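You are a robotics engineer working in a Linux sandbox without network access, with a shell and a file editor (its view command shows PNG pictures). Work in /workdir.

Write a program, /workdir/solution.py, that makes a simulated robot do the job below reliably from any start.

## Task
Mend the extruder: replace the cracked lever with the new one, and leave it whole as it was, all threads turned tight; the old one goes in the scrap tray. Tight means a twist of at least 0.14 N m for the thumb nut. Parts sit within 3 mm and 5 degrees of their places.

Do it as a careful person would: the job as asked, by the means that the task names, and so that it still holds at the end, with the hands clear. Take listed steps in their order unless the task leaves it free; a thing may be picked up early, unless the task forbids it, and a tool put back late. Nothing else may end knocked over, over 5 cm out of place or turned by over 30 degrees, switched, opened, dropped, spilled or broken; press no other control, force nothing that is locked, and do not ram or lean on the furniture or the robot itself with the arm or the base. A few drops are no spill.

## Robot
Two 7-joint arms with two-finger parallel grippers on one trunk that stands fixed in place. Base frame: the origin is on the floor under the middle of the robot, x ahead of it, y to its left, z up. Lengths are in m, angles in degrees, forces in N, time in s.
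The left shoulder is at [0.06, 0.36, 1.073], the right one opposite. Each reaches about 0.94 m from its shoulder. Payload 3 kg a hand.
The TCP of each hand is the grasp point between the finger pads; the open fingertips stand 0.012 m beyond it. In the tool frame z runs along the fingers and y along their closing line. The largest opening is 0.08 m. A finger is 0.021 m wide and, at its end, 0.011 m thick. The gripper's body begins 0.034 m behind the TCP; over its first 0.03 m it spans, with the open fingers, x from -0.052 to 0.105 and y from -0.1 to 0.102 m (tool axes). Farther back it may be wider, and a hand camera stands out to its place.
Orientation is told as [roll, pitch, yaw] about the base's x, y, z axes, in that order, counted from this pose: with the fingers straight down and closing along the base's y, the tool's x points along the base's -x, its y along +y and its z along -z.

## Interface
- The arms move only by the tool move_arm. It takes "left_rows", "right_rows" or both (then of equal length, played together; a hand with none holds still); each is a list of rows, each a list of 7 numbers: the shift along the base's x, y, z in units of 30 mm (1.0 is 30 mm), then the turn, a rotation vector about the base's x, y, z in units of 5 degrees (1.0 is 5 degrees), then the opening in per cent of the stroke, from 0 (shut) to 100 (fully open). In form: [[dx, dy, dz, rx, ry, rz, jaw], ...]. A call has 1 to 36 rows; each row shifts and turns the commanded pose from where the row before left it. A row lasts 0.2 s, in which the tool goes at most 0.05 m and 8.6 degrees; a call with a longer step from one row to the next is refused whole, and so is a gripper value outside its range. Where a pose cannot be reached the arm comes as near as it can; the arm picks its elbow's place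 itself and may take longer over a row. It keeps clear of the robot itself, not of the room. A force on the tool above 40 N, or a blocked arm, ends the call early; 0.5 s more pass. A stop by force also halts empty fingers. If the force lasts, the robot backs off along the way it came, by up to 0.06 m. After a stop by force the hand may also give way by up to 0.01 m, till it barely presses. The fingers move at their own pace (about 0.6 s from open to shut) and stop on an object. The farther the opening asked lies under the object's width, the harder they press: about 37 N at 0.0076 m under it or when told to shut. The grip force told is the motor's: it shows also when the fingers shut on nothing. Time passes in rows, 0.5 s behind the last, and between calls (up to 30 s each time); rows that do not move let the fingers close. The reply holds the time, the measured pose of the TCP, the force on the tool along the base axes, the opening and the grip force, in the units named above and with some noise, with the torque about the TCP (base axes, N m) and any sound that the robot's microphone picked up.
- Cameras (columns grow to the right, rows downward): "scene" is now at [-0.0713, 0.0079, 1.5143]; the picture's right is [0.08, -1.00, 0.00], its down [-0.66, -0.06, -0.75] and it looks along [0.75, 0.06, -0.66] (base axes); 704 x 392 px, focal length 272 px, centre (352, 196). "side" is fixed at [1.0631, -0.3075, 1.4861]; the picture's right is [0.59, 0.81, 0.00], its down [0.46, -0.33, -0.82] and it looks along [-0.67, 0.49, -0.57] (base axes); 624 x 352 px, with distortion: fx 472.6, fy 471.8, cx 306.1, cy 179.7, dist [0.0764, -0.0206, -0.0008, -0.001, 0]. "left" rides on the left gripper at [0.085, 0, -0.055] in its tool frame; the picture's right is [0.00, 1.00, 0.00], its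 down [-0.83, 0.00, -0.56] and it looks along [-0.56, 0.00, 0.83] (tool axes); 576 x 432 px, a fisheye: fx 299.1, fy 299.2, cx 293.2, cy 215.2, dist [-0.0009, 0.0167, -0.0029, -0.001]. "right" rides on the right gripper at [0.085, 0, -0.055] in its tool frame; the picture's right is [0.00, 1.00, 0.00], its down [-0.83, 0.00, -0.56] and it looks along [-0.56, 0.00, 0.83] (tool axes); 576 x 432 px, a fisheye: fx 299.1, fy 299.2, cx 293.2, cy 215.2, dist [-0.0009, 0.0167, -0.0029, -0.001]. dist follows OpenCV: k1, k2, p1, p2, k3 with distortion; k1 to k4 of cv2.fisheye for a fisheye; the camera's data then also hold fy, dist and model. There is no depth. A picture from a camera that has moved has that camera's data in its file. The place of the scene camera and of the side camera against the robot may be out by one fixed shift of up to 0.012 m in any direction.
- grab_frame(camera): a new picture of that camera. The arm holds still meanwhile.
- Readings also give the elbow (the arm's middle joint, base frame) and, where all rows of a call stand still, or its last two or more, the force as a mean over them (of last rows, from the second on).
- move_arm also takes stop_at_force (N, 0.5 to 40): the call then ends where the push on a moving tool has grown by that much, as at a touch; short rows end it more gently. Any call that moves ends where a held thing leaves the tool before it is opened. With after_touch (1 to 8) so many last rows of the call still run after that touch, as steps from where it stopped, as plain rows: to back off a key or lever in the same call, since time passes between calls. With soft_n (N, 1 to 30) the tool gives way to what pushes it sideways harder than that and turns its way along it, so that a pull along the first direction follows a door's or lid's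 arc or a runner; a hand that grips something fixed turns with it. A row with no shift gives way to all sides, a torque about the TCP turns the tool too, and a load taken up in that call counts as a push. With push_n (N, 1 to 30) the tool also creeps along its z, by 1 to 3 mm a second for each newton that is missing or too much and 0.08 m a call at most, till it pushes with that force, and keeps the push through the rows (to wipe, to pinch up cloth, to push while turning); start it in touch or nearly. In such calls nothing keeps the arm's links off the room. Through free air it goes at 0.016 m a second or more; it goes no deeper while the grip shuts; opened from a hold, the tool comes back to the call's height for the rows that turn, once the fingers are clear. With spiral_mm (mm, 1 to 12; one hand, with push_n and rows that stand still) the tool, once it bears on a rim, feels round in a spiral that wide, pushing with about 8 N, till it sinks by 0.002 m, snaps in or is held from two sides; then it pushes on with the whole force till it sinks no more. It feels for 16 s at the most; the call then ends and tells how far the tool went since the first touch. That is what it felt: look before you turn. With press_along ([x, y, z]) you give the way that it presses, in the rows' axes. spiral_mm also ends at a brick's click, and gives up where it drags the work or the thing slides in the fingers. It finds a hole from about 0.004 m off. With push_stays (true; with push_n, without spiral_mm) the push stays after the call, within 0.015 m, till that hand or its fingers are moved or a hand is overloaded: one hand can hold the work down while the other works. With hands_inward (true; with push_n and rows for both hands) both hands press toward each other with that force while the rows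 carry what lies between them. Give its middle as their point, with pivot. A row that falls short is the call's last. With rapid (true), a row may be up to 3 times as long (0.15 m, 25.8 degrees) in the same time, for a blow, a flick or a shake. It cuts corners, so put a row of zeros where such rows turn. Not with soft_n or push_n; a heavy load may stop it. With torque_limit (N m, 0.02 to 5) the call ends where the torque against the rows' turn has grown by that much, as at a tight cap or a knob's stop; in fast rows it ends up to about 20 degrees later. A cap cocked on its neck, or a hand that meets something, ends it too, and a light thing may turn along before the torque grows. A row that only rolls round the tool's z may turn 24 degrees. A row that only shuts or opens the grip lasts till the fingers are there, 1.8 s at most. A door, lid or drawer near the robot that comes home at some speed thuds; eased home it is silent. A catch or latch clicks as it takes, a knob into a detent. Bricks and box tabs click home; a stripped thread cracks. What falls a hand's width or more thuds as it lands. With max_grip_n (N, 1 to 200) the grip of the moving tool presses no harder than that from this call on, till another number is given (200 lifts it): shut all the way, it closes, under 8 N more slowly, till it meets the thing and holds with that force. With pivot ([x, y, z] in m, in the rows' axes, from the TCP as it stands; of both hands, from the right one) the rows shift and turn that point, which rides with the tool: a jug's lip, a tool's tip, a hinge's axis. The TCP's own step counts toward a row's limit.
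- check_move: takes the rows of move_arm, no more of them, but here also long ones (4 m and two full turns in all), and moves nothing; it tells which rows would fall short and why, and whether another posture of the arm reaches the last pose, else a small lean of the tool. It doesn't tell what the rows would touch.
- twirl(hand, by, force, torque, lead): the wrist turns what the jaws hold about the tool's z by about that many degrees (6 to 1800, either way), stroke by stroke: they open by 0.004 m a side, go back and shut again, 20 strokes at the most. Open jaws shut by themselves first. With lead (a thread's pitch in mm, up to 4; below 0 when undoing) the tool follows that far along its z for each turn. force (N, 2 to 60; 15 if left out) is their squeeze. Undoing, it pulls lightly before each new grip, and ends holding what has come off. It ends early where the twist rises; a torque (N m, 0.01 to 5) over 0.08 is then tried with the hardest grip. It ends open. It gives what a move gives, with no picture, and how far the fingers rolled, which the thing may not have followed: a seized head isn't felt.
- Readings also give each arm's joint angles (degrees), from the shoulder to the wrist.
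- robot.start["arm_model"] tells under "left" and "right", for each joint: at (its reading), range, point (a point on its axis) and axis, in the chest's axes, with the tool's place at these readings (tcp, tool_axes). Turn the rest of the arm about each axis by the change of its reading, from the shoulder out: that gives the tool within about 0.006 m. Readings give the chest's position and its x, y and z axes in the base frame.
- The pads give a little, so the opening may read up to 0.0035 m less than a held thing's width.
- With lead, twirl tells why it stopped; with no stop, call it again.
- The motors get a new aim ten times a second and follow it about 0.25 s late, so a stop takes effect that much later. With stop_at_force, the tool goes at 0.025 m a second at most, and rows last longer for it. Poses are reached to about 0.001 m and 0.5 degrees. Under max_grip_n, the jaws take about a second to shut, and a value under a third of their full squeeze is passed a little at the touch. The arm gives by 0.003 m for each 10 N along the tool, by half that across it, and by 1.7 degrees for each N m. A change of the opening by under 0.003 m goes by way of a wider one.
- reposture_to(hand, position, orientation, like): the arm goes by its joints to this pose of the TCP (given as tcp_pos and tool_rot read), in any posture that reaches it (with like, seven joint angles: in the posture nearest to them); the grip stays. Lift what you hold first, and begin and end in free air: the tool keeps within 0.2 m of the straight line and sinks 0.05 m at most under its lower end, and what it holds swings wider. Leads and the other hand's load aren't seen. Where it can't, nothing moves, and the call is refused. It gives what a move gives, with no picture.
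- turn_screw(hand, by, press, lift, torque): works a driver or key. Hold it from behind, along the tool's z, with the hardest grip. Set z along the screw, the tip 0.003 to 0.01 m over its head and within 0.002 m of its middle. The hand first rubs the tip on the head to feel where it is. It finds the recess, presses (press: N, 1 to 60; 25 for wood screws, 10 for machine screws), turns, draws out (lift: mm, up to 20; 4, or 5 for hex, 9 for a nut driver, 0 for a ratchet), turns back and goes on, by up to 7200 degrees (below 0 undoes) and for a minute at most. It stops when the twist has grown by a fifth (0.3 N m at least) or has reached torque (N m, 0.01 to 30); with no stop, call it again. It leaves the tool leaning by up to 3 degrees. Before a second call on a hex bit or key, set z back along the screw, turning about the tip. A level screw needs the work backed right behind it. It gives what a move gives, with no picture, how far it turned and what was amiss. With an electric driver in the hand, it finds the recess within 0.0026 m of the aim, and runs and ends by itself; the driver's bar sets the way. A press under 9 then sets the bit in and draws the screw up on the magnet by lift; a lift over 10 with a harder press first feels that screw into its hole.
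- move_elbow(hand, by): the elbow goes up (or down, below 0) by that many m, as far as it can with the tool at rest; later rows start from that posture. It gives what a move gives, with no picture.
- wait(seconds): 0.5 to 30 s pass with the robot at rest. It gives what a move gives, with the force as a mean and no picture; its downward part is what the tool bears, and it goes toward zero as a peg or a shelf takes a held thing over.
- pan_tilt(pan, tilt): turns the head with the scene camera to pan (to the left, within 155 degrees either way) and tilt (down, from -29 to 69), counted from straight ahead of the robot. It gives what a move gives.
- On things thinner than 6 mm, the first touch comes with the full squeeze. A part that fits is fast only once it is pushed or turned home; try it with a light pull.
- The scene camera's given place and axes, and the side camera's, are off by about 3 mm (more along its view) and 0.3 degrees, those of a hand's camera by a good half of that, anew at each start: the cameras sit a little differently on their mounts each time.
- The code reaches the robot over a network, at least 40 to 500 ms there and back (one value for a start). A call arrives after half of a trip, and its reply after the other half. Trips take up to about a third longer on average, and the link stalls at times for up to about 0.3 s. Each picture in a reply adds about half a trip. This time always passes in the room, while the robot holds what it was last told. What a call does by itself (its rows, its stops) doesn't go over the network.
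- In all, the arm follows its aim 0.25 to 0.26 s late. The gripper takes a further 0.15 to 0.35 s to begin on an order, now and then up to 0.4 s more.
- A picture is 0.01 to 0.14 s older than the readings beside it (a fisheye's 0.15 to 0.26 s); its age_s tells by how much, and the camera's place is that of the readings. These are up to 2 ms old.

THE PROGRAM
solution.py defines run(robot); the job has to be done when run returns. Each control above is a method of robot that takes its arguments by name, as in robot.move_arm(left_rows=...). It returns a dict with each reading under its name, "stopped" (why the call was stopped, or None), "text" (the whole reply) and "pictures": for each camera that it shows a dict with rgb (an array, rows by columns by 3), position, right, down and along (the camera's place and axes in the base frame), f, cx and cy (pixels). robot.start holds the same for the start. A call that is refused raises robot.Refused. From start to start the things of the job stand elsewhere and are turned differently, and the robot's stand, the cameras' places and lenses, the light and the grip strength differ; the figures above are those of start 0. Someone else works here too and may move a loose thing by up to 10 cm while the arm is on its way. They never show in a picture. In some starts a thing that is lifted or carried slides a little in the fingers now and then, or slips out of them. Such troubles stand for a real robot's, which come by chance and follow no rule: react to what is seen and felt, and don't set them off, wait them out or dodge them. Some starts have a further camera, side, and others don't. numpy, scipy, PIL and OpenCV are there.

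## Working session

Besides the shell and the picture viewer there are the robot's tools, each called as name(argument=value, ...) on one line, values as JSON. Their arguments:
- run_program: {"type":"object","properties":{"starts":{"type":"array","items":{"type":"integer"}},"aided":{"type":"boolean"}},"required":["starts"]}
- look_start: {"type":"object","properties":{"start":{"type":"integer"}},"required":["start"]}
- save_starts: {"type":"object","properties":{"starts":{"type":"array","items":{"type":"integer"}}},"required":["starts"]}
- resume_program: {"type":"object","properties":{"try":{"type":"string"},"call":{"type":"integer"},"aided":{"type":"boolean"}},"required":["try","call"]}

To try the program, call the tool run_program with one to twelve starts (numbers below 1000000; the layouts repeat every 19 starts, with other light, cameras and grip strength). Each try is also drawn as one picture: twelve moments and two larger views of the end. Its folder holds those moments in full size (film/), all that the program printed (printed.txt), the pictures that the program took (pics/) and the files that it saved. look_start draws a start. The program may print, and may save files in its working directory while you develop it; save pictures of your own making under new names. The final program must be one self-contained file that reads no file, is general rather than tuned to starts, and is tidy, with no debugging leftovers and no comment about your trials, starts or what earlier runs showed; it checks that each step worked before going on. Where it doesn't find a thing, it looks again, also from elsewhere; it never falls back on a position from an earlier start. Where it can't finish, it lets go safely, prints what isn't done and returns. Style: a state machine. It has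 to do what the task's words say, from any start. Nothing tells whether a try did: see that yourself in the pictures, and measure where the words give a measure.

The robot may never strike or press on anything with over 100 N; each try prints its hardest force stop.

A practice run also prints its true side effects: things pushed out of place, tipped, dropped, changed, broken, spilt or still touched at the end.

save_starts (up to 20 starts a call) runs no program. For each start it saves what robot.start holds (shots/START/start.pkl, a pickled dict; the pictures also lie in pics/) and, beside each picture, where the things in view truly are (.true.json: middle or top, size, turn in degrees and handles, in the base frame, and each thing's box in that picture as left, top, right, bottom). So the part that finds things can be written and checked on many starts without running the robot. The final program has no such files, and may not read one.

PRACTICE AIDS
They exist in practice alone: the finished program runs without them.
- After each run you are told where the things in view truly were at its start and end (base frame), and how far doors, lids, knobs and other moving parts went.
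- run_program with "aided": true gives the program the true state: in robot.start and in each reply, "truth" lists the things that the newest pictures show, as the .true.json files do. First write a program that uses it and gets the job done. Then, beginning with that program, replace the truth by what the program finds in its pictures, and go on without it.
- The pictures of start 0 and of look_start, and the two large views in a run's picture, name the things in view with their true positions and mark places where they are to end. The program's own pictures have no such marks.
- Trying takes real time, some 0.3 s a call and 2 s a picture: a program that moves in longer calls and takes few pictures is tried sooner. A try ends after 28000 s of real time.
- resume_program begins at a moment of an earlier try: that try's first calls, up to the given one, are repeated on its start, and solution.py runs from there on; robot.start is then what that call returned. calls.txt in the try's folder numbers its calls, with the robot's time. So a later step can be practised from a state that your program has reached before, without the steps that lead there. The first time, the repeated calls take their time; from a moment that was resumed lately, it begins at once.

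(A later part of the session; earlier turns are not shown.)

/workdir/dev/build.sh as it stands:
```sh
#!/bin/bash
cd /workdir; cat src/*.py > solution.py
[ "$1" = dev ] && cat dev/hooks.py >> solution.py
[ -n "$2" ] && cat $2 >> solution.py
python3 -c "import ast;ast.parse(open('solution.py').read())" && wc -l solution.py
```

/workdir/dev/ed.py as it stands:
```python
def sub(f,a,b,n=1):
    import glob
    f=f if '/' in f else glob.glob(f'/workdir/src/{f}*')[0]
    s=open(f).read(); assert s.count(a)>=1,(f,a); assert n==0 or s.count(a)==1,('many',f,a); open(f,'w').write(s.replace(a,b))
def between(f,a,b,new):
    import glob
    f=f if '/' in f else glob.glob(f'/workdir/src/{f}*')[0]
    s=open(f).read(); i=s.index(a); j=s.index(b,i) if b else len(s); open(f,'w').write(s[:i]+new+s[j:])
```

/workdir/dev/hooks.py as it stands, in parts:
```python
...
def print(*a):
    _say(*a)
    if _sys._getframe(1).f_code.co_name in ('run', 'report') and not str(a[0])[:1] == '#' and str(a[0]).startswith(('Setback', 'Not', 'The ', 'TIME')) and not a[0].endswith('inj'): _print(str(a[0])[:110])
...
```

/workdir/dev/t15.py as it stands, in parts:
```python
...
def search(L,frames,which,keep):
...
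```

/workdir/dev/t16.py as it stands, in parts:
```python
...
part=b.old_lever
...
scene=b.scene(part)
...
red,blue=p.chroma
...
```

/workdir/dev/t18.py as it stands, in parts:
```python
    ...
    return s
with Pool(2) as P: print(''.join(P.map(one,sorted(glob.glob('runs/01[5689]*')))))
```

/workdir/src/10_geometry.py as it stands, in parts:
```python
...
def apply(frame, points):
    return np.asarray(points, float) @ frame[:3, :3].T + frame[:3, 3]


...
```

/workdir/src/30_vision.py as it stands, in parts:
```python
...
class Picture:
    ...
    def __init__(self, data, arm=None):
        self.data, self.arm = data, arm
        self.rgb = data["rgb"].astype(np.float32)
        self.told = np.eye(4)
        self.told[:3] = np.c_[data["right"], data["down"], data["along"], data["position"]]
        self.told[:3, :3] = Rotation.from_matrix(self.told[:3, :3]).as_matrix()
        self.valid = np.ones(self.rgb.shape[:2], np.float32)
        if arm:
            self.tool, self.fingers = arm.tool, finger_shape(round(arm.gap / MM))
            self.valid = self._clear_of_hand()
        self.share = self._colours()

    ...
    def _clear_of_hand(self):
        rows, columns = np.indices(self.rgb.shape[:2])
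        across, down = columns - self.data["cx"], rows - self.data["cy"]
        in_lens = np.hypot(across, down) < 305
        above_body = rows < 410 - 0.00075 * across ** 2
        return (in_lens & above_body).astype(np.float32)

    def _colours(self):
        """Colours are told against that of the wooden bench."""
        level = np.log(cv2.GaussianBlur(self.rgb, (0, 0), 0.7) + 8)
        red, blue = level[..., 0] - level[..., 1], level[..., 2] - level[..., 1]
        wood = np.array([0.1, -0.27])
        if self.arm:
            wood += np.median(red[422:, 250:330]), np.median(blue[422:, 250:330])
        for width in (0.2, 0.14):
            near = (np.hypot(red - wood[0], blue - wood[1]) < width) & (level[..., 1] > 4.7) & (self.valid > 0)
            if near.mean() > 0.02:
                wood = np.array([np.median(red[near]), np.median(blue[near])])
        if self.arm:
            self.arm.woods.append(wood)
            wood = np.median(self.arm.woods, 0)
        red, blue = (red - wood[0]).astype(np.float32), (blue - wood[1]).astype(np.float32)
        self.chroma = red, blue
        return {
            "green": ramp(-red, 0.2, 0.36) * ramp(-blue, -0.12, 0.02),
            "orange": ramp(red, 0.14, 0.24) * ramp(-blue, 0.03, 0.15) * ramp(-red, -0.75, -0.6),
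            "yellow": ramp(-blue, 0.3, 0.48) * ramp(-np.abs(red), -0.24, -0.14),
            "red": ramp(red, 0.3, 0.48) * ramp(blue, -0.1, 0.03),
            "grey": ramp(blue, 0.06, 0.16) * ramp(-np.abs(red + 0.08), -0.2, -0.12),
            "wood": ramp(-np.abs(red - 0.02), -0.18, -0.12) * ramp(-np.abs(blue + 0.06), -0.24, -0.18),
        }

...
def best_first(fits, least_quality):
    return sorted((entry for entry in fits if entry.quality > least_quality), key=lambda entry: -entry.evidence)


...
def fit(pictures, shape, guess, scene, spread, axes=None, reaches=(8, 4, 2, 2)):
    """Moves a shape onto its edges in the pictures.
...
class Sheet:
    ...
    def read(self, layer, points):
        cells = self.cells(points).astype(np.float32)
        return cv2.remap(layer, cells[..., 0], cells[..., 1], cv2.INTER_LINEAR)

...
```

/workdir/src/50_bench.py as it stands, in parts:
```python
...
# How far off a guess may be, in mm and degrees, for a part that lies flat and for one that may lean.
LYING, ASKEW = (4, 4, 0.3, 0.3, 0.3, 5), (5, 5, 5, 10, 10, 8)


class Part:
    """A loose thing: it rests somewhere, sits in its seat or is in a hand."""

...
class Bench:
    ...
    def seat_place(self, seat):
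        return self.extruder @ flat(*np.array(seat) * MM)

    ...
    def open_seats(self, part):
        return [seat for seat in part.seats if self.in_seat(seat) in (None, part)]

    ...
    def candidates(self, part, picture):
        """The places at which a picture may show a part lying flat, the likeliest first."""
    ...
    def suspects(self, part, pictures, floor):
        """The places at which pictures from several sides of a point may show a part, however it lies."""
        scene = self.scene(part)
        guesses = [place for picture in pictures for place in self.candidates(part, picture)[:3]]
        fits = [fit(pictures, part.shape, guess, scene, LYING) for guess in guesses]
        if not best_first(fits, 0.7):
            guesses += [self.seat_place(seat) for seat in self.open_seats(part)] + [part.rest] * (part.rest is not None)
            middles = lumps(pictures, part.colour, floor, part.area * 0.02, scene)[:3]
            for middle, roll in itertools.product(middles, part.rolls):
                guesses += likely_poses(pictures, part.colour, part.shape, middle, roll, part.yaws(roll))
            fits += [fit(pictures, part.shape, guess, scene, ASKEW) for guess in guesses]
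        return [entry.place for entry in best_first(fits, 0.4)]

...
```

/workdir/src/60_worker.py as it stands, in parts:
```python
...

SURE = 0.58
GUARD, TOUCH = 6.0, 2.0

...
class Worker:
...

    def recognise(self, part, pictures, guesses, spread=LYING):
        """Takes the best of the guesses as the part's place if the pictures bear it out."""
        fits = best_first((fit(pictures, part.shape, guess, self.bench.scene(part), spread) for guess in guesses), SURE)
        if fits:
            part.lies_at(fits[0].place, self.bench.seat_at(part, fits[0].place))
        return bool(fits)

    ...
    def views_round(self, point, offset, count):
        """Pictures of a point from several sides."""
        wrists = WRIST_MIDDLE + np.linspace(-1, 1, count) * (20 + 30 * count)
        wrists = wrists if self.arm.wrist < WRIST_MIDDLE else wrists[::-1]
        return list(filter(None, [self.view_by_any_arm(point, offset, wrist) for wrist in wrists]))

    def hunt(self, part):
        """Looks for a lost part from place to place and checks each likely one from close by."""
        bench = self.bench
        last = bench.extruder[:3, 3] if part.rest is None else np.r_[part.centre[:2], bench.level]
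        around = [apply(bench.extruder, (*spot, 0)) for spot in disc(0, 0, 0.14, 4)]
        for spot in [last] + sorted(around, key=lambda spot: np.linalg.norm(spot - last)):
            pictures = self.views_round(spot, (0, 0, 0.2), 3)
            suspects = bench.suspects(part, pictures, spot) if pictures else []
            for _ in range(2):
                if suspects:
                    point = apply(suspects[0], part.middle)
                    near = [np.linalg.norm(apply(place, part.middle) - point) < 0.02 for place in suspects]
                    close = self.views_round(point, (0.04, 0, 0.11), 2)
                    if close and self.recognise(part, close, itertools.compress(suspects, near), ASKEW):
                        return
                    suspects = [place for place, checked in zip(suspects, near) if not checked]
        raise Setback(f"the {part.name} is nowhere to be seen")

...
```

```bash
cd /workdir && sed -i "s#runs/01\[5689\]\*#runs/01[589]*#" dev/t18.py && python3 dev/t18.py
```

```text
015_start21 r n59 body [ 0.01 -0.08] rng [0.07 0.09] wood-body [ 0.1  -0.25] wood rng [0.02 0.04] least 0.10
015_start23 r n97 body [-0.05  0.04] rng [0.07 0.11] wood-body [ 0.11 -0.26] wood rng [0.02 0.03] least 0.15
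015_start23 l n31 body [-0.03  0.03] rng [0.06 0.09] wood-body [ 0.12 -0.28] wood rng [0.01 0.02] least 0.21
015_start24 l n12 body [ 0.03 -0.01] rng [0.06 0.07] wood-body [ 0.11 -0.28] wood rng [0.01 0.02] least 0.32
015_start24 r n99 body [ 0.03 -0.02] rng [0.06 0.07] wood-body [ 0.12 -0.27] wood rng [0.02 0.04] least 0.17
015_start27 l n70 body [-0.02  0.02] rng [0.06 0.09] wood-body [ 0.12 -0.28] wood rng [0.01 0.02] least 0.17
015_start27 r n16 body [0. 0.] rng [0.06 0.09] wood-body [ 0.11 -0.27] wood rng [0.01 0.02] least 0.22
015_start28 l n37 body [-0.   -0.01] rng [0.04 0.06] wood-body [ 0.1  -0.26] wood rng [0.01 0.03] least 0.22
015_start29 l n76 body [-0.   -0.03] rng [0.06 0.1 ] wood-body [ 0.1  -0.26] wood rng [0.01 0.03] least 0.20
015_start29 r n22 body [ 0.03 -0.04] rng [0.07 0.08] wood-body [ 0.11 -0.26] wood rng [0.01 0.02] least 0.31
015_start30 l n34 body [ 0.02 -0.06] rng [0.06 0.08] wood-body [ 0.11 -0.27] wood rng [0.01 0.03] least 0.29
015_start32 l n103 body [ 0.02 -0.09] rng [0.07 0.1 ] wood-body [ 0.11 -0.27] wood rng [0.02 0.04] least 0.16
015_start32 r n42 body [ 0.02 -0.07] rng [0.06 0.1 ] wood-body [ 0.1  -0.24] wood rng [0.02 0.02] least 0.16
015_start33 l n50 body [ 0.04 -0.04] rng [0.05 0.07] wood-body [ 0.1  -0.25] wood rng [0.02 0.03] least 0.19
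015_start35 l n40 body [ 0.04 -0.06] rng [0.05 0.08] wood-body [ 0.09 -0.25] wood rng [0.01 0.03] least 0.27
015_start36 r n103 body [ 0.06 -0.1 ] rng [0.05 0.1 ] wood-body [ 0.09 -0.25] wood rng [0.02 0.04] least 0.14
015_start36 l n17 body [ 0.06 -0.09] rng [0.05 0.09] wood-body [ 0.12 -0.29] wood rng [0.01 0.01] least 0.32
015_start37 l n47 body [ 0.26 -0.18] rng [0.17 0.16] wood-body [ 0.09 -0.25] wood rng [0.03 0.03] least 0.14
018_start38 l n21 body [0.04 0.  ] rng [0.05 0.09] wood-body [ 0.09 -0.24] wood rng [0.01 0.03] least 0.27
018_start38 r n10 body [ 0.03 -0.04] rng [0.01 0.01] wood-body [ 0.09 -0.23] wood rng [0. 0.] least 0.41
018_start39 l n31 body [ 0.04 -0.06] rng [0.06 0.08] wood-body [ 0.11 -0.28] wood rng [0.02 0.04] least 0.22
018_start39 r n23 body [ 0.09 -0.1 ] rng [0.06 0.08] wood-body [ 0.08 -0.25] wood rng [0.01 0.02] least 0.27
018_start40 r n51 body [ 0.05 -0.03] rng [0.06 0.11] wood-body [ 0.1  -0.26] wood rng [0.02 0.02] least 0.20
018_start42 r n44 body [ 0.01 -0.08] rng [0.06 0.09] wood-body [ 0.09 -0.26] wood rng [0.01 0.03] least 0.20
019_start41 l n32 body [ 0.05 -0.03] rng [0.06 0.09] wood-body [ 0.1  -0.25] wood rng [0.02 0.03] least 0.25
019_start43 l n12 body [-0.02  0.01] rng [0.07 0.08] wood-body [ 0.12 -0.28] wood rng [0.01 0.02] least 0.36
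019_start43 r n45 body [ 0.05 -0.05] rng [0.06 0.1 ] wood-body [ 0.08 -0.23] wood rng [0.02 0.02] least 0.21
019_start44 r n30 body [0.07 0.01] rng [0.06 0.1 ] wood-body [ 0.09 -0.24] wood rng [0.02 0.06] least 0.09
019_start44 l n10 body [-0.03  0.03] rng [0.04 0.07] wood-body [ 0.12 -0.27] wood rng [0.01 0.02] least 0.25
019_start45 l n24 body [ 0.03 -0.04] rng [0.06 0.09] wood-body [ 0.11 -0.26] wood rng [0.01 0.03] least 0.27
019_start46 l n71 body [-0.01  0.  ] rng [0.06 0.09] wood-body [ 0.1  -0.27] wood rng [0.02 0.02] least 0.18
019_start46 r n30 body [0.01 0.01] rng [0.07 0.08] wood-body [ 0.12 -0.27] wood rng [0.03 0.03] least 0.09
019_start47 l n39 body [ 0.04 -0.02] rng [0.06 0.09] wood-body [ 0.1  -0.24] wood rng [0.01 0.03] least 0.22
019_start48 l n25 body [-0.   -0.08] rng [0.05 0.08] wood-body [ 0.1  -0.25] wood rng [0.02 0.04] least 0.18
019_start48 r n12 body [ 0.04 -0.09] rng [0.05 0.06] wood-body [ 0.11 -0.26] wood rng [0.01 0.02] least 0.19
019_start49 l n33 body [ 0.02 -0.03] rng [0.06 0.08] wood-body [ 0.11 -0.26] wood rng [0.01 0.03] least 0.24
019_start49 r n10 body [ 0.01 -0.02] rng [0.02 0.06] wood-body [ 0.09 -0.25] wood rng [0.07 0.02] least 0.33
```

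```bash
cd /workdir && python3 - <<'EOF'
exec(open('dev/ed.py').read())
between('30','            self.valid = self._clear_of_hand()','    def _colours(self):','''            self.valid, self.body = self._hand_masks()
        self.share = self._colours()

    @property
    def camera(self):
        return self.told @ self.arm.mount if self.arm else self.told

    def _hand_masks(self):
        """The pixels that surely show the room, and some that surely show the gripper's grey body."""
        rows, columns = np.indices(self.rgb.shape[:2])
        across, down = columns - self.data["cx"], rows - self.data["cy"]
        in_lens, below_rim = np.hypot(across, down) < 305, rows - 410 + 0.00075 * across ** 2
        return (in_lens & (below_rim < 0)).astype(np.float32), (below_rim > 30) & (np.hypot(across, down) < 285)

''')
sub('30','''        wood = np.array([0.1, -0.27])
        if self.arm:
            wood += np.median(red[422:, 250:330]), np.median(blue[422:, 250:330])
''','''        wood = np.array([0.1, -0.26])
        if self.arm:
            wood += np.median(red[self.body]), np.median(blue[self.body])
''')
sub('50','''        guesses = [place for picture in pictures for place in self.candidates(part, picture)[:3]]
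        fits = [fit(pictures, part.shape, guess, scene, LYING) for guess in guesses]
        if not best_first(fits, 0.7):
            guesses += [self.seat_place(seat) for seat in self.open_seats(part)] + [part.rest] * (part.rest is not None)
''','''        guesses = [place for picture in pictures for place in self.candidates(part, picture)[:3]]
        guesses += [self.seat_place(seat) for seat in self.open_seats(part)]
        fits = [fit(pictures, part.shape, guess, scene, LYING) for guess in guesses]
        if not best_first(fits, PLAIN):
            guesses += [part.rest] * (part.rest is not None)
''')
sub('50','''LYING, ASKEW = (4, 4, 0.3, 0.3, 0.3, 5), (5, 5, 5, 10, 10, 8)
''','''LYING, ASKEW = (4, 4, 0.3, 0.3, 0.3, 5), (5, 5, 5, 10, 10, 8)

# A fit of this quality is believed; one of this quality leaves no room for a better one.
SURE, PLAIN = 0.58, 0.72
''')
sub('60','SURE = 0.58\n','')
sub('60','''    def recognise(self, part, pictures, guesses, spread=LYING):
        """Takes the best of the guesses as the part's place if the pictures bear it out."""
        fits = best_first((fit(pictures, part.shape, guess, self.bench.scene(part), spread) for guess in guesses), SURE)
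''','''    def recognise(self, part, pictures, guesses, spread=LYING, least=SURE):
        """Takes the best of the guesses as the part's place if the pictures bear it out."""
        fits = best_first((fit(pictures, part.shape, guess, self.bench.scene(part), spread) for guess in guesses), least)
''')
sub('60','''                    near = [np.linalg.norm(apply(place, part.middle) - point) < 0.02 for place in suspects]
                    close = self.views_round(point, (0.04, 0, 0.11), 2)
                    if close and self.recognise(part, close, itertools.compress(suspects, near), ASKEW):
                        return
                    suspects = [place for place, checked in zip(suspects, near) if not checked]
''','''                    near = [place for place in suspects if np.linalg.norm(apply(place, part.middle) - point) < 0.02]
                    suspects = [place for place in suspects if np.linalg.norm(apply(place, part.middle) - point) >= 0.02]
                    close = self.views_round(point, (0.04, 0, 0.11), 2)
                    if close and (self.recognise(part, close, near, LYING, PLAIN) or self.recognise(part, close, near, ASKEW)):
                        return
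''')
EOF
python3 dev/t16.py | sed -n '10p;11,13p'; grep -n -A4 -E "shift<take<carry_out n(4|7) " runs/015_start30/trace.txt | cut -c1-140 | head -60
```

```text
8 10 0.44 [-1.9 -1.7 -1.6 -0.9 -0.   0.5  1.1  1.3  1.4  1.6]
2 10 0.44 [-1.9 -1.7 -1.6 -0.9 -0.   0.5  1.1  1.3  1.4  1.6]
0.7330690059901145 [-0.64 -0.31  0.14 -0.    0.05  0.1 ]
[array([ 0.127, -0.266], dtype=float32), array([ 0.124, -0.268], dtype=float32), array([ 0.122, -0.266], dtype=float32), array([ 0.122, -0.264], dtype=float32), array([ 0.126, -0.27 ], dtype=float32)] [ 0.126 -0.27 ]grep: runs/015_start30/trace.txt: No such file or directory
```

```bash
cd /workdir && grep -E "^#|plan" runs/015_start30/printed.txt | sed -E 's/ \| .*//' | cut -c1-110 | grep -A9 -E "set_fingers<take" | head -90; grep -h "The extruder is mended" -B3 runs/015*/printed.txt | grep -oE "^#[0-9]+ [0-9.]+" | tail -12
```

```text
#141 238.2 L shift<set_fingers<take n1 d[0. 0. 0.] r0
#142 240.3 L shift<take<carry_out n7 d[ 0.  0. 20.] r0
   plan stopover cover 0.3s cost 3.8 left grip [-0.35 14.   20.29] lean [ 0. -0.  0.] yaw 0 -> uv [-242.67  -3
#143 241.4 L go<rise<travel n1 d[ 0.    0.   18.77] r0
#144 244.0 L go<travel<hover n10 d[150.73 211.2   -0.4 ] r74
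#145 245.8 L go<travel<hover n6 d[ -0.07  -0.   -80.5 ] r0
#147  L look<check_hold<hover
#148 249.5 L put<carry_out<set_aside n6 d[ -0.02   0.96 -20.81] r-0
#149 251.4 L shift<put<carry_out n9 d[  0.   0. -10.] r0
#150 252.9 L shift<set_fingers<let_go n1 d[0. 0. 0.] r0
--
#160 266.4 L shift<set_fingers<take n1 d[0. 0. 0.] r0
#161 268.4 L shift<take<carry_out n7 d[ 0.  0. 20.] r0
   plan direct cracked lever 0.0s cost 0.1 left grip [72.08  0.   13.95] lean [ 0. -0.  0.] yaw 0 -> uv [122.8
#162 269.3 L go<rise<travel n1 d[ 0.    0.   36.61] r0
#163 271.0 L go<travel<hover n5 d[-54.62 -82.43  -0.59] r39
#164 272.6 L go<travel<hover n5 d[ -0.82   0.17 -71.31] r0
#166  L look<check_hold<hover
#167 276.7 L put<scrap_old_lever<run n8 d[  1.85   1.86 -30.48] r-0
#168 278.5 L shift<put<scrap_old_lever n9 d[  0.   0. -10.] r0
#169 280.1 L shift<set_fingers<let_go n1 d[0. 0. 0.] r0
--
#182 298.2 L shift<set_fingers<take n1 d[0. 0. 0.] r0
#183 299.6 L shift<take<carry_out n4 d[ 0.  0. 20.] r0
   plan direct new lever 0.0s cost 0.1 left grip [77.03  0.   16.24] lean [ 0. 22. -0.] yaw 0 -> uv [18.08 12.
#184 301.0 L go<rise<travel n3 d[ 0.    0.   88.71] r0
#185 305.2 L go<travel<hover n18 d[-114.69  -93.69    0.21] r-106
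#186 306.3 L go<travel<hover n2 d[ -0.49   0.31 -29.95] r0
#188  L look<check_hold<hover
#189 309.3 L go<lower_onto<insert n3 d[-0.11  0.06 -9.07] r-0
#190 310.3 L shift<align<lower_onto n2 d[-0.49 -0.22  0.  ] r0
#191 311.3 L shift<align<lower_onto n2 d[-0.29 -0.12  0.  ] r0
--
#206 333.2 L shift<set_fingers<take n1 d[0. 0. 0.] r0
#207 334.6 L shift<take<carry_out n4 d[ 0.  0. 20.] r0
   plan direct cover 0.0s cost 0.2 left grip [-0.25 14.   21.11] lean [ 0. -0.  0.] yaw 0 -> uv [ 0.   0.  75.
#208 335.9 L go<rise<travel n3 d[ 0.    0.   85.84] r0
#209 338.5 L go<travel<hover n10 d[-150.45 -211.65   -0.29] r-75
#210 339.3 L go<travel<hover n1 d[ -1.05   0.55 -14.49] r-0
#212  L look<check_hold<hover
#213 342.1 L go<lower_onto<insert n3 d[-0.56  0.57 -9.44] r-0
#214 345.6 L shift<lower_onto<insert n14 d[  0.     0.   -16.36] r0
#216  L look<check_hold<insert
--
#228 363.1 L shift<set_fingers<take n1 d[0. 0. 0.] r0
#229 364.5 L shift<take<carry_out n4 d[ 0.  0. 20.] r0
   plan direct thumb nut 0.0s cost 0.1 left grip [-0.2   0.   13.91] lean [ 0. -0.  0.] yaw 0 -> uv [-30. -16.
#230 365.7 L go<rise<travel n3 d[ 0.    0.   90.71] r0
#231 367.4 L go<travel<hover n5 d[ -74.63 -114.8     1.21] r-39
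#232 368.4 L go<travel<hover n2 d[ -0.83   0.8  -18.58] r-0
#234  L look<check_hold<hover
#235 374.9 L roll<start_thread<fit_nuts n21 d[-0.37 -1.73  0.  ] r166
#236 376.2 L go<lower_onto<start_thread n3 d[  0.2    1.42 -11.46] r-0
#237 377.2 L shift<align<lower_onto n2 d[-0.71 -0.31  0.  ] r0
--
#286 459.8 L shift<set_fingers<take n1 d[0. 0. 0.] r0
#287 461.2 L shift<take<carry_out n4 d[ 0.  0. 20.] r0
   plan direct thumb nut 0.0s cost 0.0 left grip [ 0.07  0.   14.51] lean [ 0. -0.  0.] yaw 0 -> uv [ 30. -16.
#288 462.4 L go<rise<travel n3 d[ 0.    0.   90.41] r0
#289 464.1 L go<travel<hover n5 d[-165.56 -109.04   -0.09] r-9
#290 465.1 L go<travel<hover n2 d[ -0.66  -0.04 -17.79] r-0
#292  L look<check_hold<hover
#293 471.3 L roll<start_thread<fit_nuts n20 d[0.21 0.09 0.  ] r161
#294 472.6 L go<lower_onto<start_thread n3 d[ -0.16   0.52 -11.17] r-0
#295 473.6 L shift<align<lower_onto n2 d[ 0.83 -0.35  0.  ] r0
#511 919.4
#378 603.3
#575 892.4
#353 572.9
#518 734.3
#398 623.4
#480 702.5
#481 703.4
```

```bash
cd /workdir && dev/build.sh dev
```

```text
1884 solution.py
```

run_program(starts=[50,51,52,53,54,55,56,57,58,59,60,62], aided=false)

```text
start 50: the program ran to its end; ended at 640 s after 342 calls; force stops 0; side effects: none; picture: runs/020_start50/film.png
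truly, at the start (base frame, m): new lever middle [0.648, 0.071, 0.906], turned 55.0 degrees; extruder cover middle [0.56, -0.023, 0.975], turned -135.0 degrees; drive gear middle [0.557, -0.02, 0.96], turned -135.0 degrees; thumb nut middle [0.57, 0.01, 0.979], turned -135.0 degrees; thumb nut middle [0.528, -0.033, 0.979], turned -135.0 degrees; cracked lever middle [0.557, -0.045, 0.96], turned -135.0 degrees; scrap tray top [0.551, -0.198, 0.904], turned -139.0 degrees; glass cleaner bottle trigger middle [0.772, -0.487, 1.08], turned to -0.0 degrees (shut 0.0, open 20.0); glass cleaner bottle middle [0.785, -0.46, 1.012], turned 65.0 degrees; cleaning cloth middle [0.69, -0.297, 0.901]; scrap tray middle [0.551, -0.198, 0.911], turned -139.0 degrees; printed cube middle [0.767, -0.18, 0.91], turned 50.0 degrees; printed cube middle [0.725, -0.138, 0.91], turned 13.0 degrees; printed knob middle [0.831, -0.23, 0.913], turned 87.0 degrees; printed block middle [0.849, -0.354, 0.917], turned -135.0 degrees; wing nut middle [0.908, -0.542, 1.117], turned -128.0 degrees
truly, at the end (base frame, m): new lever middle [0.556, -0.044, 0.96], turned -135.0 degrees; extruder cover middle [0.561, -0.022, 0.975], turned -135.0 degrees; thumb nut middle [0.57, 0.01, 0.979], turned -10.0 degrees; thumb nut middle [0.528, -0.033, 0.979], turned -17.0 degrees; cracked lever middle [0.552, -0.198, 0.91], turned -139.0 degrees; scrap tray top [0.551, -0.199, 0.904], turned -138.0 degrees; glass cleaner bottle trigger middle [0.772, -0.487, 1.08], turned to -0.0 degrees (shut 0.0, open 20.0); scrap tray middle [0.551, -0.199, 0.911], turned -138.0 degrees
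truly, parts that move: glass cleaner bottle trigger turns from 0 (shut) to 20 (open) degrees: -0 at the start, -0 to -0 on the way, -0 at the end
The extruder is mended.

start 51: the program ran to its end; ended at 730 s after 362 calls; force stops 0; side effects: none; picture: runs/020_start51/film.png
truly, at the start (base frame, m): new lever middle [0.686, 0.146, 0.906], turned 34.0 degrees; extruder cover middle [0.701, 0.048, 0.975], turned -135.0 degrees; drive gear middle [0.699, 0.051, 0.96], turned -135.0 degrees; thumb nut middle [0.711, 0.081, 0.979], turned -135.0 degrees; thumb nut middle [0.669, 0.038, 0.979], turned -135.0 degrees; cracked lever middle [0.698, 0.026, 0.96], turned -135.0 degrees; scrap tray top [0.698, -0.108, 0.904], turned 107.0 degrees; scrap tray middle [0.698, -0.108, 0.911], turned 107.0 degrees; cleaning cloth middle [0.831, -0.226, 0.901]
truly, at the end (base frame, m): new lever middle [0.698, 0.026, 0.96], turned -135.0 degrees; extruder cover middle [0.701, 0.048, 0.975], turned -135.0 degrees; drive gear middle [0.699, 0.051, 0.96], turned -135.0 degrees; thumb nut middle [0.711, 0.081, 0.979], turned -58.0 degrees; thumb nut middle [0.669, 0.038, 0.979], turned -62.0 degrees; cracked lever middle [0.696, -0.106, 0.91], turned -73.0 degrees; scrap tray top [0.698, -0.108, 0.904], turned 107.0 degrees
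Setback (refit the cover): stopped in row 26 (left hand): the held thing left the tool; the commanded pose is 
The extruder is mended.

start 52: the program ran to its end; ended at 577 s after 315 calls; force stops 0; side effects: none; picture: runs/020_start52/film.png
truly, at the start (base frame, m): new lever middle [0.67, 0.124, 0.906], turned 31.0 degrees; extruder cover middle [0.595, 0.013, 0.975], turned -135.0 degrees; thumb nut middle [0.605, 0.045, 0.979], turned -135.0 degrees; thumb nut middle [0.563, 0.003, 0.979], turned -135.0 degrees; cracked lever middle [0.592, -0.009, 0.96], turned -135.0 degrees; scrap tray top [0.614, -0.138, 0.904], turned -117.0 degrees; scrap tray middle [0.614, -0.138, 0.911], turned -117.0 degrees; cleaning cloth middle [0.725, -0.261, 0.901]; printed cube middle [0.76, -0.102, 0.91], turned 13.0 degrees; printed cube middle [0.803, -0.145, 0.91], turned 50.0 degrees; glass cleaner bottle trigger middle [0.807, -0.452, 1.08], turned to -0.0 degrees (shut 0.0, open 20.0); sanding block middle [0.827, -0.078, 0.915], turned -55.0 degrees
truly, at the end (base frame, m): new lever middle [0.592, -0.009, 0.96], turned -135.0 degrees; extruder cover middle [0.596, 0.013, 0.975], turned -135.0 degrees; drive gear middle [0.593, 0.016, 0.96], turned -135.0 degrees; thumb nut middle [0.605, 0.045, 0.979], turned -67.0 degrees; thumb nut middle [0.563, 0.003, 0.979], turned -69.0 degrees; cracked lever middle [0.613, -0.135, 0.91], turned -117.0 degrees; scrap tray top [0.614, -0.138, 0.904], turned -117.0 degrees
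truly, parts that move: glass cleaner bottle trigger turns from 0 (shut) to 20 (open) degrees: -0 at the start, -0 to -0 on the way, -0 at the end
The extruder is mended.

start 53: the program ran to its end; ended at 590 s after 344 calls; force stops 0; side effects: none; picture: runs/020_start53/film.png
truly, at the start (base frame, m): new lever middle [0.506, 0.037, 0.906], turned -80.0 degrees; extruder cover middle [0.631, 0.119, 0.975], turned -135.0 degrees; drive gear middle [0.628, 0.122, 0.96], turned -135.0 degrees; thumb nut middle [0.641, 0.151, 0.979], turned -135.0 degrees; thumb nut middle [0.598, 0.109, 0.979], turned -135.0 degrees; cracked lever middle [0.627, 0.097, 0.96], turned -135.0 degrees; scrap tray top [0.652, -0.017, 0.904], turned -2.0 degrees; glass cleaner bottle trigger middle [0.843, -0.346, 1.08], turned to -0.0 degrees (shut 0.0, open 20.0); cleaning cloth middle [0.76, -0.155, 0.901]; scrap tray middle [0.652, -0.017, 0.911], turned -2.0 degrees; glass cleaner bottle middle [0.856, -0.318, 1.012], turned 65.0 degrees; printed cube middle [0.795, 0.004, 0.91], turned 13.0 degrees; printed cube middle [0.838, -0.039, 0.91], turned 50.0 degrees; printed knob middle [0.902, -0.088, 0.913], turned 87.0 degrees; printed block middle [0.919, -0.212, 0.917], turned -135.0 degrees; sanding block middle [0.863, 0.028, 0.915], turned -55.0 degrees
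truly, at the end (base frame, m): new lever middle [0.628, 0.097, 0.96], turned -134.0 degrees; extruder cover middle [0.631, 0.119, 0.975], turned -135.0 degrees; drive gear middle [0.628, 0.122, 0.96], turned -135.0 degrees; thumb nut middle [0.641, 0.151, 0.979], turned -58.0 degrees; thumb nut middle [0.598, 0.109, 0.979], turned -134.0 degrees; cracked lever middle [0.65, -0.02, 0.91], turned -2.0 degrees; scrap tray top [0.652, -0.017, 0.904], turned -2.0 degrees; measuring jug middle [0.637, -0.65, 1.032], turned 15.0 degrees
truly, parts that move: glass cleaner bottle trigger turns from 0 (shut) to 20 (open) degrees: -0 at the start, -0 to -0 on the way, -0 at the end
The extruder is mended.

start 54: the program ran to its end; ended at 622 s after 335 calls; force stops 0; side effects: none; picture: runs/020_start54/film.png
truly, at the start (base frame, m): new lever middle [0.567, -0.073, 0.906], turned 95.0 degrees; extruder cover middle [0.701, 0.048, 0.975], turned -135.0 degrees; drive gear middle [0.699, 0.051, 0.96], turned -135.0 degrees; thumb nut middle [0.711, 0.081, 0.979], turned -135.0 degrees; thumb nut middle [0.669, 0.038, 0.979], turned -135.0 degrees; cracked lever middle [0.698, 0.026, 0.96], turned -135.0 degrees; scrap tray top [0.677, -0.123, 0.904], turned -128.0 degrees; scrap tray middle [0.677, -0.123, 0.911], turned -128.0 degrees
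truly, at the end (base frame, m): new lever middle [0.698, 0.026, 0.96], turned -134.0 degrees; extruder cover middle [0.702, 0.048, 0.975], turned -135.0 degrees; drive gear middle [0.699, 0.051, 0.96], turned -135.0 degrees; thumb nut middle [0.711, 0.081, 0.979], turned -61.0 degrees; thumb nut middle [0.669, 0.038, 0.979], turned -68.0 degrees; cracked lever middle [0.676, -0.119, 0.91], turned -128.0 degrees; scrap tray top [0.676, -0.123, 0.904], turned -128.0 degrees
The extruder is mended.

start 55: the program ran to its end; ended at 560 s after 334 calls; force stops 0; side effects: none; picture: runs/020_start55/film.png
truly, at the start (base frame, m): new lever middle [0.529, -0.021, 0.906], turned 89.0 degrees; extruder cover middle [0.631, -0.023, 0.975], turned -135.0 degrees; thumb nut middle [0.641, 0.01, 0.979], turned -135.0 degrees; thumb nut middle [0.598, -0.033, 0.979], turned -135.0 degrees; cracked lever middle [0.627, -0.045, 0.96], turned -135.0 degrees; scrap tray top [0.599, -0.166, 0.904], turned -124.0 degrees; scrap tray middle [0.599, -0.166, 0.911], turned -124.0 degrees; glass cleaner bottle trigger middle [0.843, -0.487, 1.08], turned to -0.0 degrees (shut 0.0, open 20.0); cleaning cloth middle [0.76, -0.297, 0.901]; glass cleaner bottle middle [0.856, -0.46, 1.012], turned 65.0 degrees
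truly, at the end (base frame, m): new lever middle [0.627, -0.044, 0.96], turned -135.0 degrees; extruder cover middle [0.631, -0.022, 0.975], turned -135.0 degrees; thumb nut middle [0.641, 0.01, 0.979], turned -57.0 degrees; thumb nut middle [0.598, -0.033, 0.979], turned -112.0 degrees; cracked lever middle [0.599, -0.164, 0.91], turned -124.0 degrees; scrap tray top [0.599, -0.166, 0.904], turned -124.0 degrees
truly, parts that move: glass cleaner bottle trigger turns from 0 (shut) to 20 (open) degrees: -0 at the start, -0 to -0 on the way, -0 at the end
The extruder is mended.

start 56: the program ran to its end; ended at 649 s after 326 calls; force stops 0; side effects: none; picture: runs/020_start56/film.png
truly, at the start (base frame, m): new lever middle [0.446, 0.005, 0.906], turned -18.0 degrees; extruder cover middle [0.56, 0.048, 0.975], turned -135.0 degrees; drive gear middle [0.557, 0.051, 0.96], turned -135.0 degrees; thumb nut middle [0.57, 0.081, 0.979], turned -135.0 degrees; thumb nut middle [0.528, 0.038, 0.979], turned -135.0 degrees; cracked lever middle [0.557, 0.026, 0.96], turned -135.0 degrees; scrap tray top [0.575, -0.087, 0.904], turned -131.0 degrees; glass cleaner bottle trigger middle [0.772, -0.417, 1.08], turned to -0.0 degrees (shut 0.0, open 20.0); cleaning cloth middle [0.69, -0.226, 0.901]; glass cleaner bottle middle [0.785, -0.389, 1.012], turned 65.0 degrees; scrap tray middle [0.575, -0.087, 0.911], turned -131.0 degrees; printed cube middle [0.767, -0.11, 0.91], turned 50.0 degrees; printed cube middle [0.725, -0.067, 0.91], turned 13.0 degrees; printed knob middle [0.831, -0.159, 0.913], turned 87.0 degrees; printed block middle [0.849, -0.283, 0.917], turned -135.0 degrees; sanding block middle [0.792, -0.042, 0.915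], turned -55.0 degrees
truly, at the end (base frame, m): new lever middle [0.557, 0.026, 0.96], turned -135.0 degrees; extruder cover middle [0.561, 0.048, 0.975], turned -135.0 degrees; drive gear middle [0.557, 0.051, 0.96], turned -135.0 degrees; thumb nut middle [0.57, 0.081, 0.979], turned -69.0 degrees; thumb nut middle [0.528, 0.038, 0.979], turned 73.0 degrees; cracked lever middle [0.574, -0.084, 0.91], turned -131.0 degrees; scrap tray top [0.575, -0.087, 0.904], turned -131.0 degrees; glass cleaner bottle trigger middle [0.772, -0.417, 1.08], turned to -0.0 degrees (shut 0.0, open 20.0); measuring jug middle [0.566, -0.721, 1.032], turned 15.0 degrees
truly, parts that move: glass cleaner bottle trigger turns from 0 (shut) to 20 (open) degrees: -0 at the start, -0 to -0 on the way, -0 at the end
The extruder is mended.

start 57: the program ran to its end; ended at 698 s after 369 calls; force stops 0; side effects: none; picture: runs/020_start57/film.png
truly, at the start (base frame, m): new lever middle [0.526, -0.016, 0.906], turned -168.0 degrees; extruder cover middle [0.666, 0.084, 0.975], turned -135.0 degrees; thumb nut middle [0.676, 0.116, 0.979], turned -135.0 degrees; thumb nut middle [0.634, 0.074, 0.979], turned -135.0 degrees; cracked lever middle [0.663, 0.062, 0.96], turned -135.0 degrees; scrap tray top [0.617, -0.06, 0.904], turned -132.0 degrees; scrap tray middle [0.617, -0.06, 0.911], turned -132.0 degrees; cleaning cloth middle [0.796, -0.191, 0.901]
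truly, at the end (base frame, m): new lever middle [0.663, 0.061, 0.96], turned -134.0 degrees; extruder cover middle [0.667, 0.083, 0.975], turned -135.0 degrees; drive gear middle [0.663, 0.086, 0.96], turned -135.0 degrees; thumb nut middle [0.676, 0.116, 0.979], turned -57.0 degrees; thumb nut middle [0.634, 0.074, 0.979], turned 40.0 degrees; cracked lever middle [0.616, -0.059, 0.91], turned -132.0 degrees; scrap tray top [0.617, -0.06, 0.904], turned -132.0 degrees
truly, parts that move: glass cleaner bottle trigger turns from 0 (shut) to 20 (open) degrees: -0 at the start, -0 to -0 on the way, -0 at the end
Setback (tighten the thumb nuts): stopped in row 7 (left hand): the held thing left the tool; the commanded po
The extruder is mended.

start 58: the program ran to its end; ended at 622 s after 325 calls; force stops 0; side effects: none; picture: runs/020_start58/film.png
truly, at the start (base frame, m): new lever middle [0.549, -0.001, 0.906], turned -92.0 degrees; extruder cover middle [0.631, 0.048, 0.975], turned -135.0 degrees; thumb nut middle [0.641, 0.081, 0.979], turned -135.0 degrees; thumb nut middle [0.598, 0.038, 0.979], turned -135.0 degrees; cracked lever middle [0.627, 0.026, 0.96], turned -135.0 degrees; scrap tray top [0.669, -0.102, 0.904], turned -128.0 degrees; glass cleaner bottle trigger middle [0.843, -0.417, 1.08], turned to -0.0 degrees (shut 0.0, open 20.0); glass cleaner bottle middle [0.856, -0.389, 1.012], turned 65.0 degrees; cleaning cloth middle [0.76, -0.226, 0.901]; scrap tray middle [0.669, -0.102, 0.911], turned -128.0 degrees; wing nut middle [0.979, -0.471, 1.117], turned -128.0 degrees; printed cube middle [0.796, -0.067, 0.91], turned 13.0 degrees; printed cube middle [0.838, -0.109, 0.91], turned 50.0 degrees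; wing nut middle [0.977, -0.517, 1.117], turned -144.0 degrees
truly, at the end (base frame, m): new lever middle [0.627, 0.026, 0.96], turned -135.0 degrees; extruder cover middle [0.63, 0.047, 0.975], turned -135.0 degrees; drive gear middle [0.628, 0.051, 0.96], turned -135.0 degrees; thumb nut middle [0.641, 0.081, 0.979], turned -57.0 degrees; thumb nut middle [0.598, 0.038, 0.979], turned -69.0 degrees; cracked lever middle [0.668, -0.1, 0.91], turned -128.0 degrees; scrap tray top [0.668, -0.103, 0.904], turned -128.0 degrees
truly, parts that move: glass cleaner bottle trigger turns from 0 (shut) to 20 (open) degrees: -0 at the start, -0 to -0 on the way, -0 at the end
The extruder is mended.

start 59: the program ran to its end; ended at 665 s after 398 calls; force stops 0; side effects: none; picture: runs/020_start59/film.png
truly, at the start (base frame, m): new lever middle [0.719, 0.044, 0.906], turned -66.0 degrees; extruder cover middle [0.631, -0.093, 0.975], turned -135.0 degrees; thumb nut middle [0.641, -0.061, 0.979], turned -135.0 degrees; thumb nut middle [0.598, -0.103, 0.979], turned -135.0 degrees; cracked lever middle [0.627, -0.115, 0.96], turned -135.0 degrees; scrap tray top [0.623, -0.218, 0.904], turned -169.0 degrees; scrap tray middle [0.623, -0.218, 0.911], turned -169.0 degrees; glass cleaner bottle trigger middle [0.843, -0.558, 1.08], turned to -0.0 degrees (shut 0.0, open 20.0); cleaning cloth middle [0.76, -0.367, 0.901]; glass cleaner bottle middle [0.856, -0.53, 1.012], turned 65.0 degrees; printed cube middle [0.795, -0.209, 0.91], turned 13.0 degrees
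truly, at the end (base frame, m): new lever middle [0.627, -0.115, 0.96], turned -136.0 degrees; extruder cover middle [0.631, -0.093, 0.975], turned -135.0 degrees; thumb nut middle [0.641, -0.061, 0.979], turned 174.0 degrees; thumb nut middle [0.598, -0.103, 0.979], turned -60.0 degrees; cracked lever middle [0.623, -0.208, 0.91], turned -158.0 degrees; scrap tray top [0.623, -0.218, 0.904], turned -170.0 degrees
truly, parts that move: glass cleaner bottle trigger turns from 0 (shut) to 20 (open) degrees: -0 at the start, -0 to -0 on the way, -0 at the end
Setback (fit the new lever): the new lever is not where it was
Setback (fit the new lever): the new lever is not where it was
The extruder is mended.

start 60: the program ran to its end; ended at 558 s after 318 calls; force stops 0; side effects: none; picture: runs/020_start60/film.png
truly, at the start (base frame, m): new lever middle [0.469, -0.04, 0.906], turned -137.0 degrees; extruder cover middle [0.595, 0.013, 0.975], turned -135.0 degrees; thumb nut middle [0.605, 0.045, 0.979], turned -135.0 degrees; thumb nut middle [0.563, 0.003, 0.979], turned -135.0 degrees; cracked lever middle [0.592, -0.009, 0.96], turned -135.0 degrees; scrap tray top [0.55, -0.119, 0.904], turned 80.0 degrees; scrap tray middle [0.55, -0.119, 0.911], turned 80.0 degrees; glass cleaner bottle trigger middle [0.807, -0.452, 1.08], turned to -0.0 degrees (shut 0.0, open 20.0); cleaning cloth middle [0.725, -0.261, 0.901]; printed cube middle [0.76, -0.103, 0.91], turned 13.0 degrees; glass cleaner bottle middle [0.82, -0.424, 1.012], turned 65.0 degrees; printed cube middle [0.803, -0.145, 0.91], turned 50.0 degrees
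truly, at the end (base frame, m): new lever middle [0.592, -0.009, 0.96], turned -136.0 degrees; extruder cover middle [0.595, 0.012, 0.975], turned -135.0 degrees; drive gear middle [0.593, 0.016, 0.96], turned -135.0 degrees; thumb nut middle [0.605, 0.045, 0.979], turned -63.0 degrees; thumb nut middle [0.563, 0.003, 0.979], turned -76.0 degrees; cracked lever middle [0.548, -0.117, 0.91], turned -100.0 degrees; scrap tray top [0.55, -0.119, 0.904], turned 80.0 degrees
truly, parts that move: glass cleaner bottle trigger turns from 0 (shut) to 20 (open) degrees: -0 at the start, -0 to -0 on the way, -0 at the end
The extruder is mended.

start 62: the program ran to its end; ended at 746 s after 423 calls; force stops 1, the hardest at 40 N; side effects: none; picture: runs/020_start62/film.png
truly, at the start (base frame, m): new lever middle [0.832, 0.05, 0.906], turned 163.0 degrees; extruder cover middle [0.737, 0.013, 0.975], turned -135.0 degrees; thumb nut middle [0.747, 0.045, 0.979], turned -135.0 degrees; thumb nut middle [0.704, 0.003, 0.979], turned -135.0 degrees; cracked lever middle [0.733, -0.009, 0.96], turned -135.0 degrees; scrap tray top [0.769, -0.136, 0.904], turned -142.0 degrees; scrap tray middle [0.769, -0.136, 0.911], turned -142.0 degrees
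truly, at the end (base frame, m): new lever middle [0.734, -0.009, 0.96], turned -135.0 degrees; extruder cover middle [0.736, 0.012, 0.975], turned -136.0 degrees; drive gear middle [0.734, 0.016, 0.96], turned -135.0 degrees; thumb nut middle [0.747, 0.045, 0.979], turned -15.0 degrees; thumb nut middle [0.704, 0.003, 0.979], turned -73.0 degrees; cracked lever middle [0.771, -0.134, 0.91], turned -142.0 degrees; scrap tray top [0.769, -0.136, 0.904], turned -142.0 degrees
Setback (fit the new lever): the fingers missed the new lever
The extruder is mended.
```

```bash
cd /workdir && cat > dev/twists.py <<'EOF'
import glob,re,sys
for f in sorted(glob.glob(f'/workdir/runs/{sys.argv[1]}*/trace.txt')):
    out=[];cur=[]
    for l in open(f):
        if 'roll<twist_home' in l: cur.append(float(re.search(r' T(-?[\d.]+)',l).group(1)))
        elif cur and l.startswith('#'): out.append(cur); cur=[]
    print(f.split('/')[-2],out)
EOF
python3 dev/twists.py 020; grep -n -B8 -A8 "40 N\|above 40\|force on the tool was\|exceed" runs/020_start62/trace.txt | cut -c1-260 | head -60; grep -h STOP runs/020_start62/trace.txt | sed -E 's/.*STOP//' | sed -E 's/[0-9]+/N/' | sort | uniq -c
```

```text
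020_start50 [[0.14, 0.14, 0.15, 0.27, 0.34], [0.12, 0.02, 0.27, 0.3]]
020_start51 [[0.1, 0.12, 0.25, 0.32], [0.17, 0.22, 0.27]]
020_start52 [[0.19, 0.2, 0.25, 0.36], [0.13, 0.21, 0.33]]
020_start53 [[0.13, 0.2, 0.27, 0.44], [0.16, 0.28, 0.19, 0.22, 0.3]]
020_start54 [[0.23, 0.03, 0.29, 0.35], [0.17, 0.18, 0.26, 0.37]]
020_start55 [[0.03, 0.17, 0.29, 0.23], [0.19, 0.2, 0.23, 0.41]]
020_start56 [[0.08, 0.23, 0.19, 0.24, 0.39], [0.08, 0.17, 0.27, 0.31]]
020_start57 [[0.06, 0.18, 0.25, 0.29], [0.15, 0.14, 0.15, 0.27, 0.5]]
020_start58 [[0.12, 0.23, 0.25], [0.09, 0.14, 0.22, 0.27]]
020_start59 [[0.09, 0.18, 0.22, 0.26], [0.07, 0.23, 0.29]]
020_start60 [[0.18, 0.24, 0.3], [0.11, 0.01, 0.17, 0.26, 0.44]]
020_start62 [[0.07, 0.23, 0.27], [0.11, 0.2, 0.19, 0.17, 0.47]]
205-#186 342.3 L go<travel<take n27 d[ 471.4  -359.1  -225.16] r-195 | [ 864.7   41.3 1026.1] [11.0, 21.7, 166.7] F[-0.1, -0.3, 0.4] T0.0 g28.6/0 j3 34 j7 -169
206-#187 344.1 L go<travel<take n6 d[ -2.3   -0.3  -77.24] r0 | [861.3  40.8 949.3] [11.0, 21.8, 166.7] F[-0.3, 0.6, 0.7] T0.03 g28.6/0 j3 33 j7 -168
207-#189  L look<take<carry_out
208-   fit recognise<sight<take orange q 0.85 e 1.7 at [832.14  50.31 906.22] yaw 162.8 lean 0.1 moved [ 0.51  0.3   0.03 -0.03  0.01 -0.07]
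209-#190 346.3 L go<take<carry_out n1 d[ 1.71  0.56 -0.51] r0 | [863.3  41.2 948.5] [10.5, 21.6, 167.1] F[0.1, -1.5, -0.3] T0.02 g28.6/0 j3 32 j7 -167
210-#191 348.1 L go<take<carry_out n6 d[ -0.39   0.06 -27.61] r-0 | [863.2  40.7 921.6] [11.0, 21.8, 166.8] F[0.5, 0.2, 0.2] T-0.01 g28.6/0 j3 32 j7 -168
211-#192 349.0 L shift<align<take n2 d[-0.29  0.56  0.  ] r0 | [861.9  41.6 921.3] [11.0, 21.8, 166.7] F[-0.6, -0.4, 0.7] T-0.02 g28.6/0 j3 32 j7 -168
212-#193 350.0 L shift<align<take n2 d[ 1.01 -0.34  0.  ] r0 | [862.9  41.6 921.1] [11.0, 21.8, 166.7] F[-0.8, -0.1, -0.2] T0.0 g28.6/0 j3 32 j7 -168
213:#194 351.1 L shift<set_fingers<take n1 d[0. 0. 0.] r0 | [863.2  41.1 924.4] [11.0, 21.4, 166.8] F[-0.52, 0.58, 2.27] T0.01 g9.7/43 j3 32 j7 -168 STOP stopped in row 1 (left hand): the force on the tool passed its limit at 40 N (the readings are from after 
214-#195 352.1 L shift<set_fingers<take n1 d[0. 0. 0.] r0 | [863.   40.7 924.3] [10.9, 21.9, 166.7] F[-0.15, -0.17, 0.21] T0.0 g29.0/0 j3 32 j7 -168
215-Setback (fit the new lever): the fingers missed the new lever
216-Recover
217-#196 353.4 L go<rise<recover n3 d[  0.     0.   101.14] r0 | [ 862.1   39.7 1025.5] [11.1, 21.5, 166.9] F[0.2, -0.8, 0.3] T0.05 g29.0/0 j3 34 j7 -169
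218-Fit the new lever
219-   plan direct new lever 1.3s cost inf None
220-   plan stopover new lever 1.6s cost 12.0 left grip [ 4.06  0.   16.06] lean [ 0. 22.  0.] yaw 0 -> uv [155.39  24.49   6.  ] 15
221-#197 358.1 L go<travel<take n6 d[  1.91  -1.5  -81.24] r-0 | [864.5  39.4 944.7] [0.0, 22.2, 162.6] F[0.1, 0.1, -0.4] T-0.02 g26.0/0 j3 26 j7 -165
      1  stopped in row N (left hand): it sank and bears again, or is held from two sides; the commanded pose is now th
      1  stopped in row N (left hand): the force on the tool changed by as much as was asked; the commanded pose now l
     13  stopped in row N (left hand): the force on the tool changed by as much as was asked; the commanded pose now li
      1  stopped in row N (left hand): the force on the tool passed its limit at 40 N (the readings are from after the 
      2  stopped in row N (left hand): the torque grew by the amount asked; the commanded pose is now the measured one
      1  stopped in row N (right hand): the force on the tool changed by as much as was asked; the commanded pose now l
```

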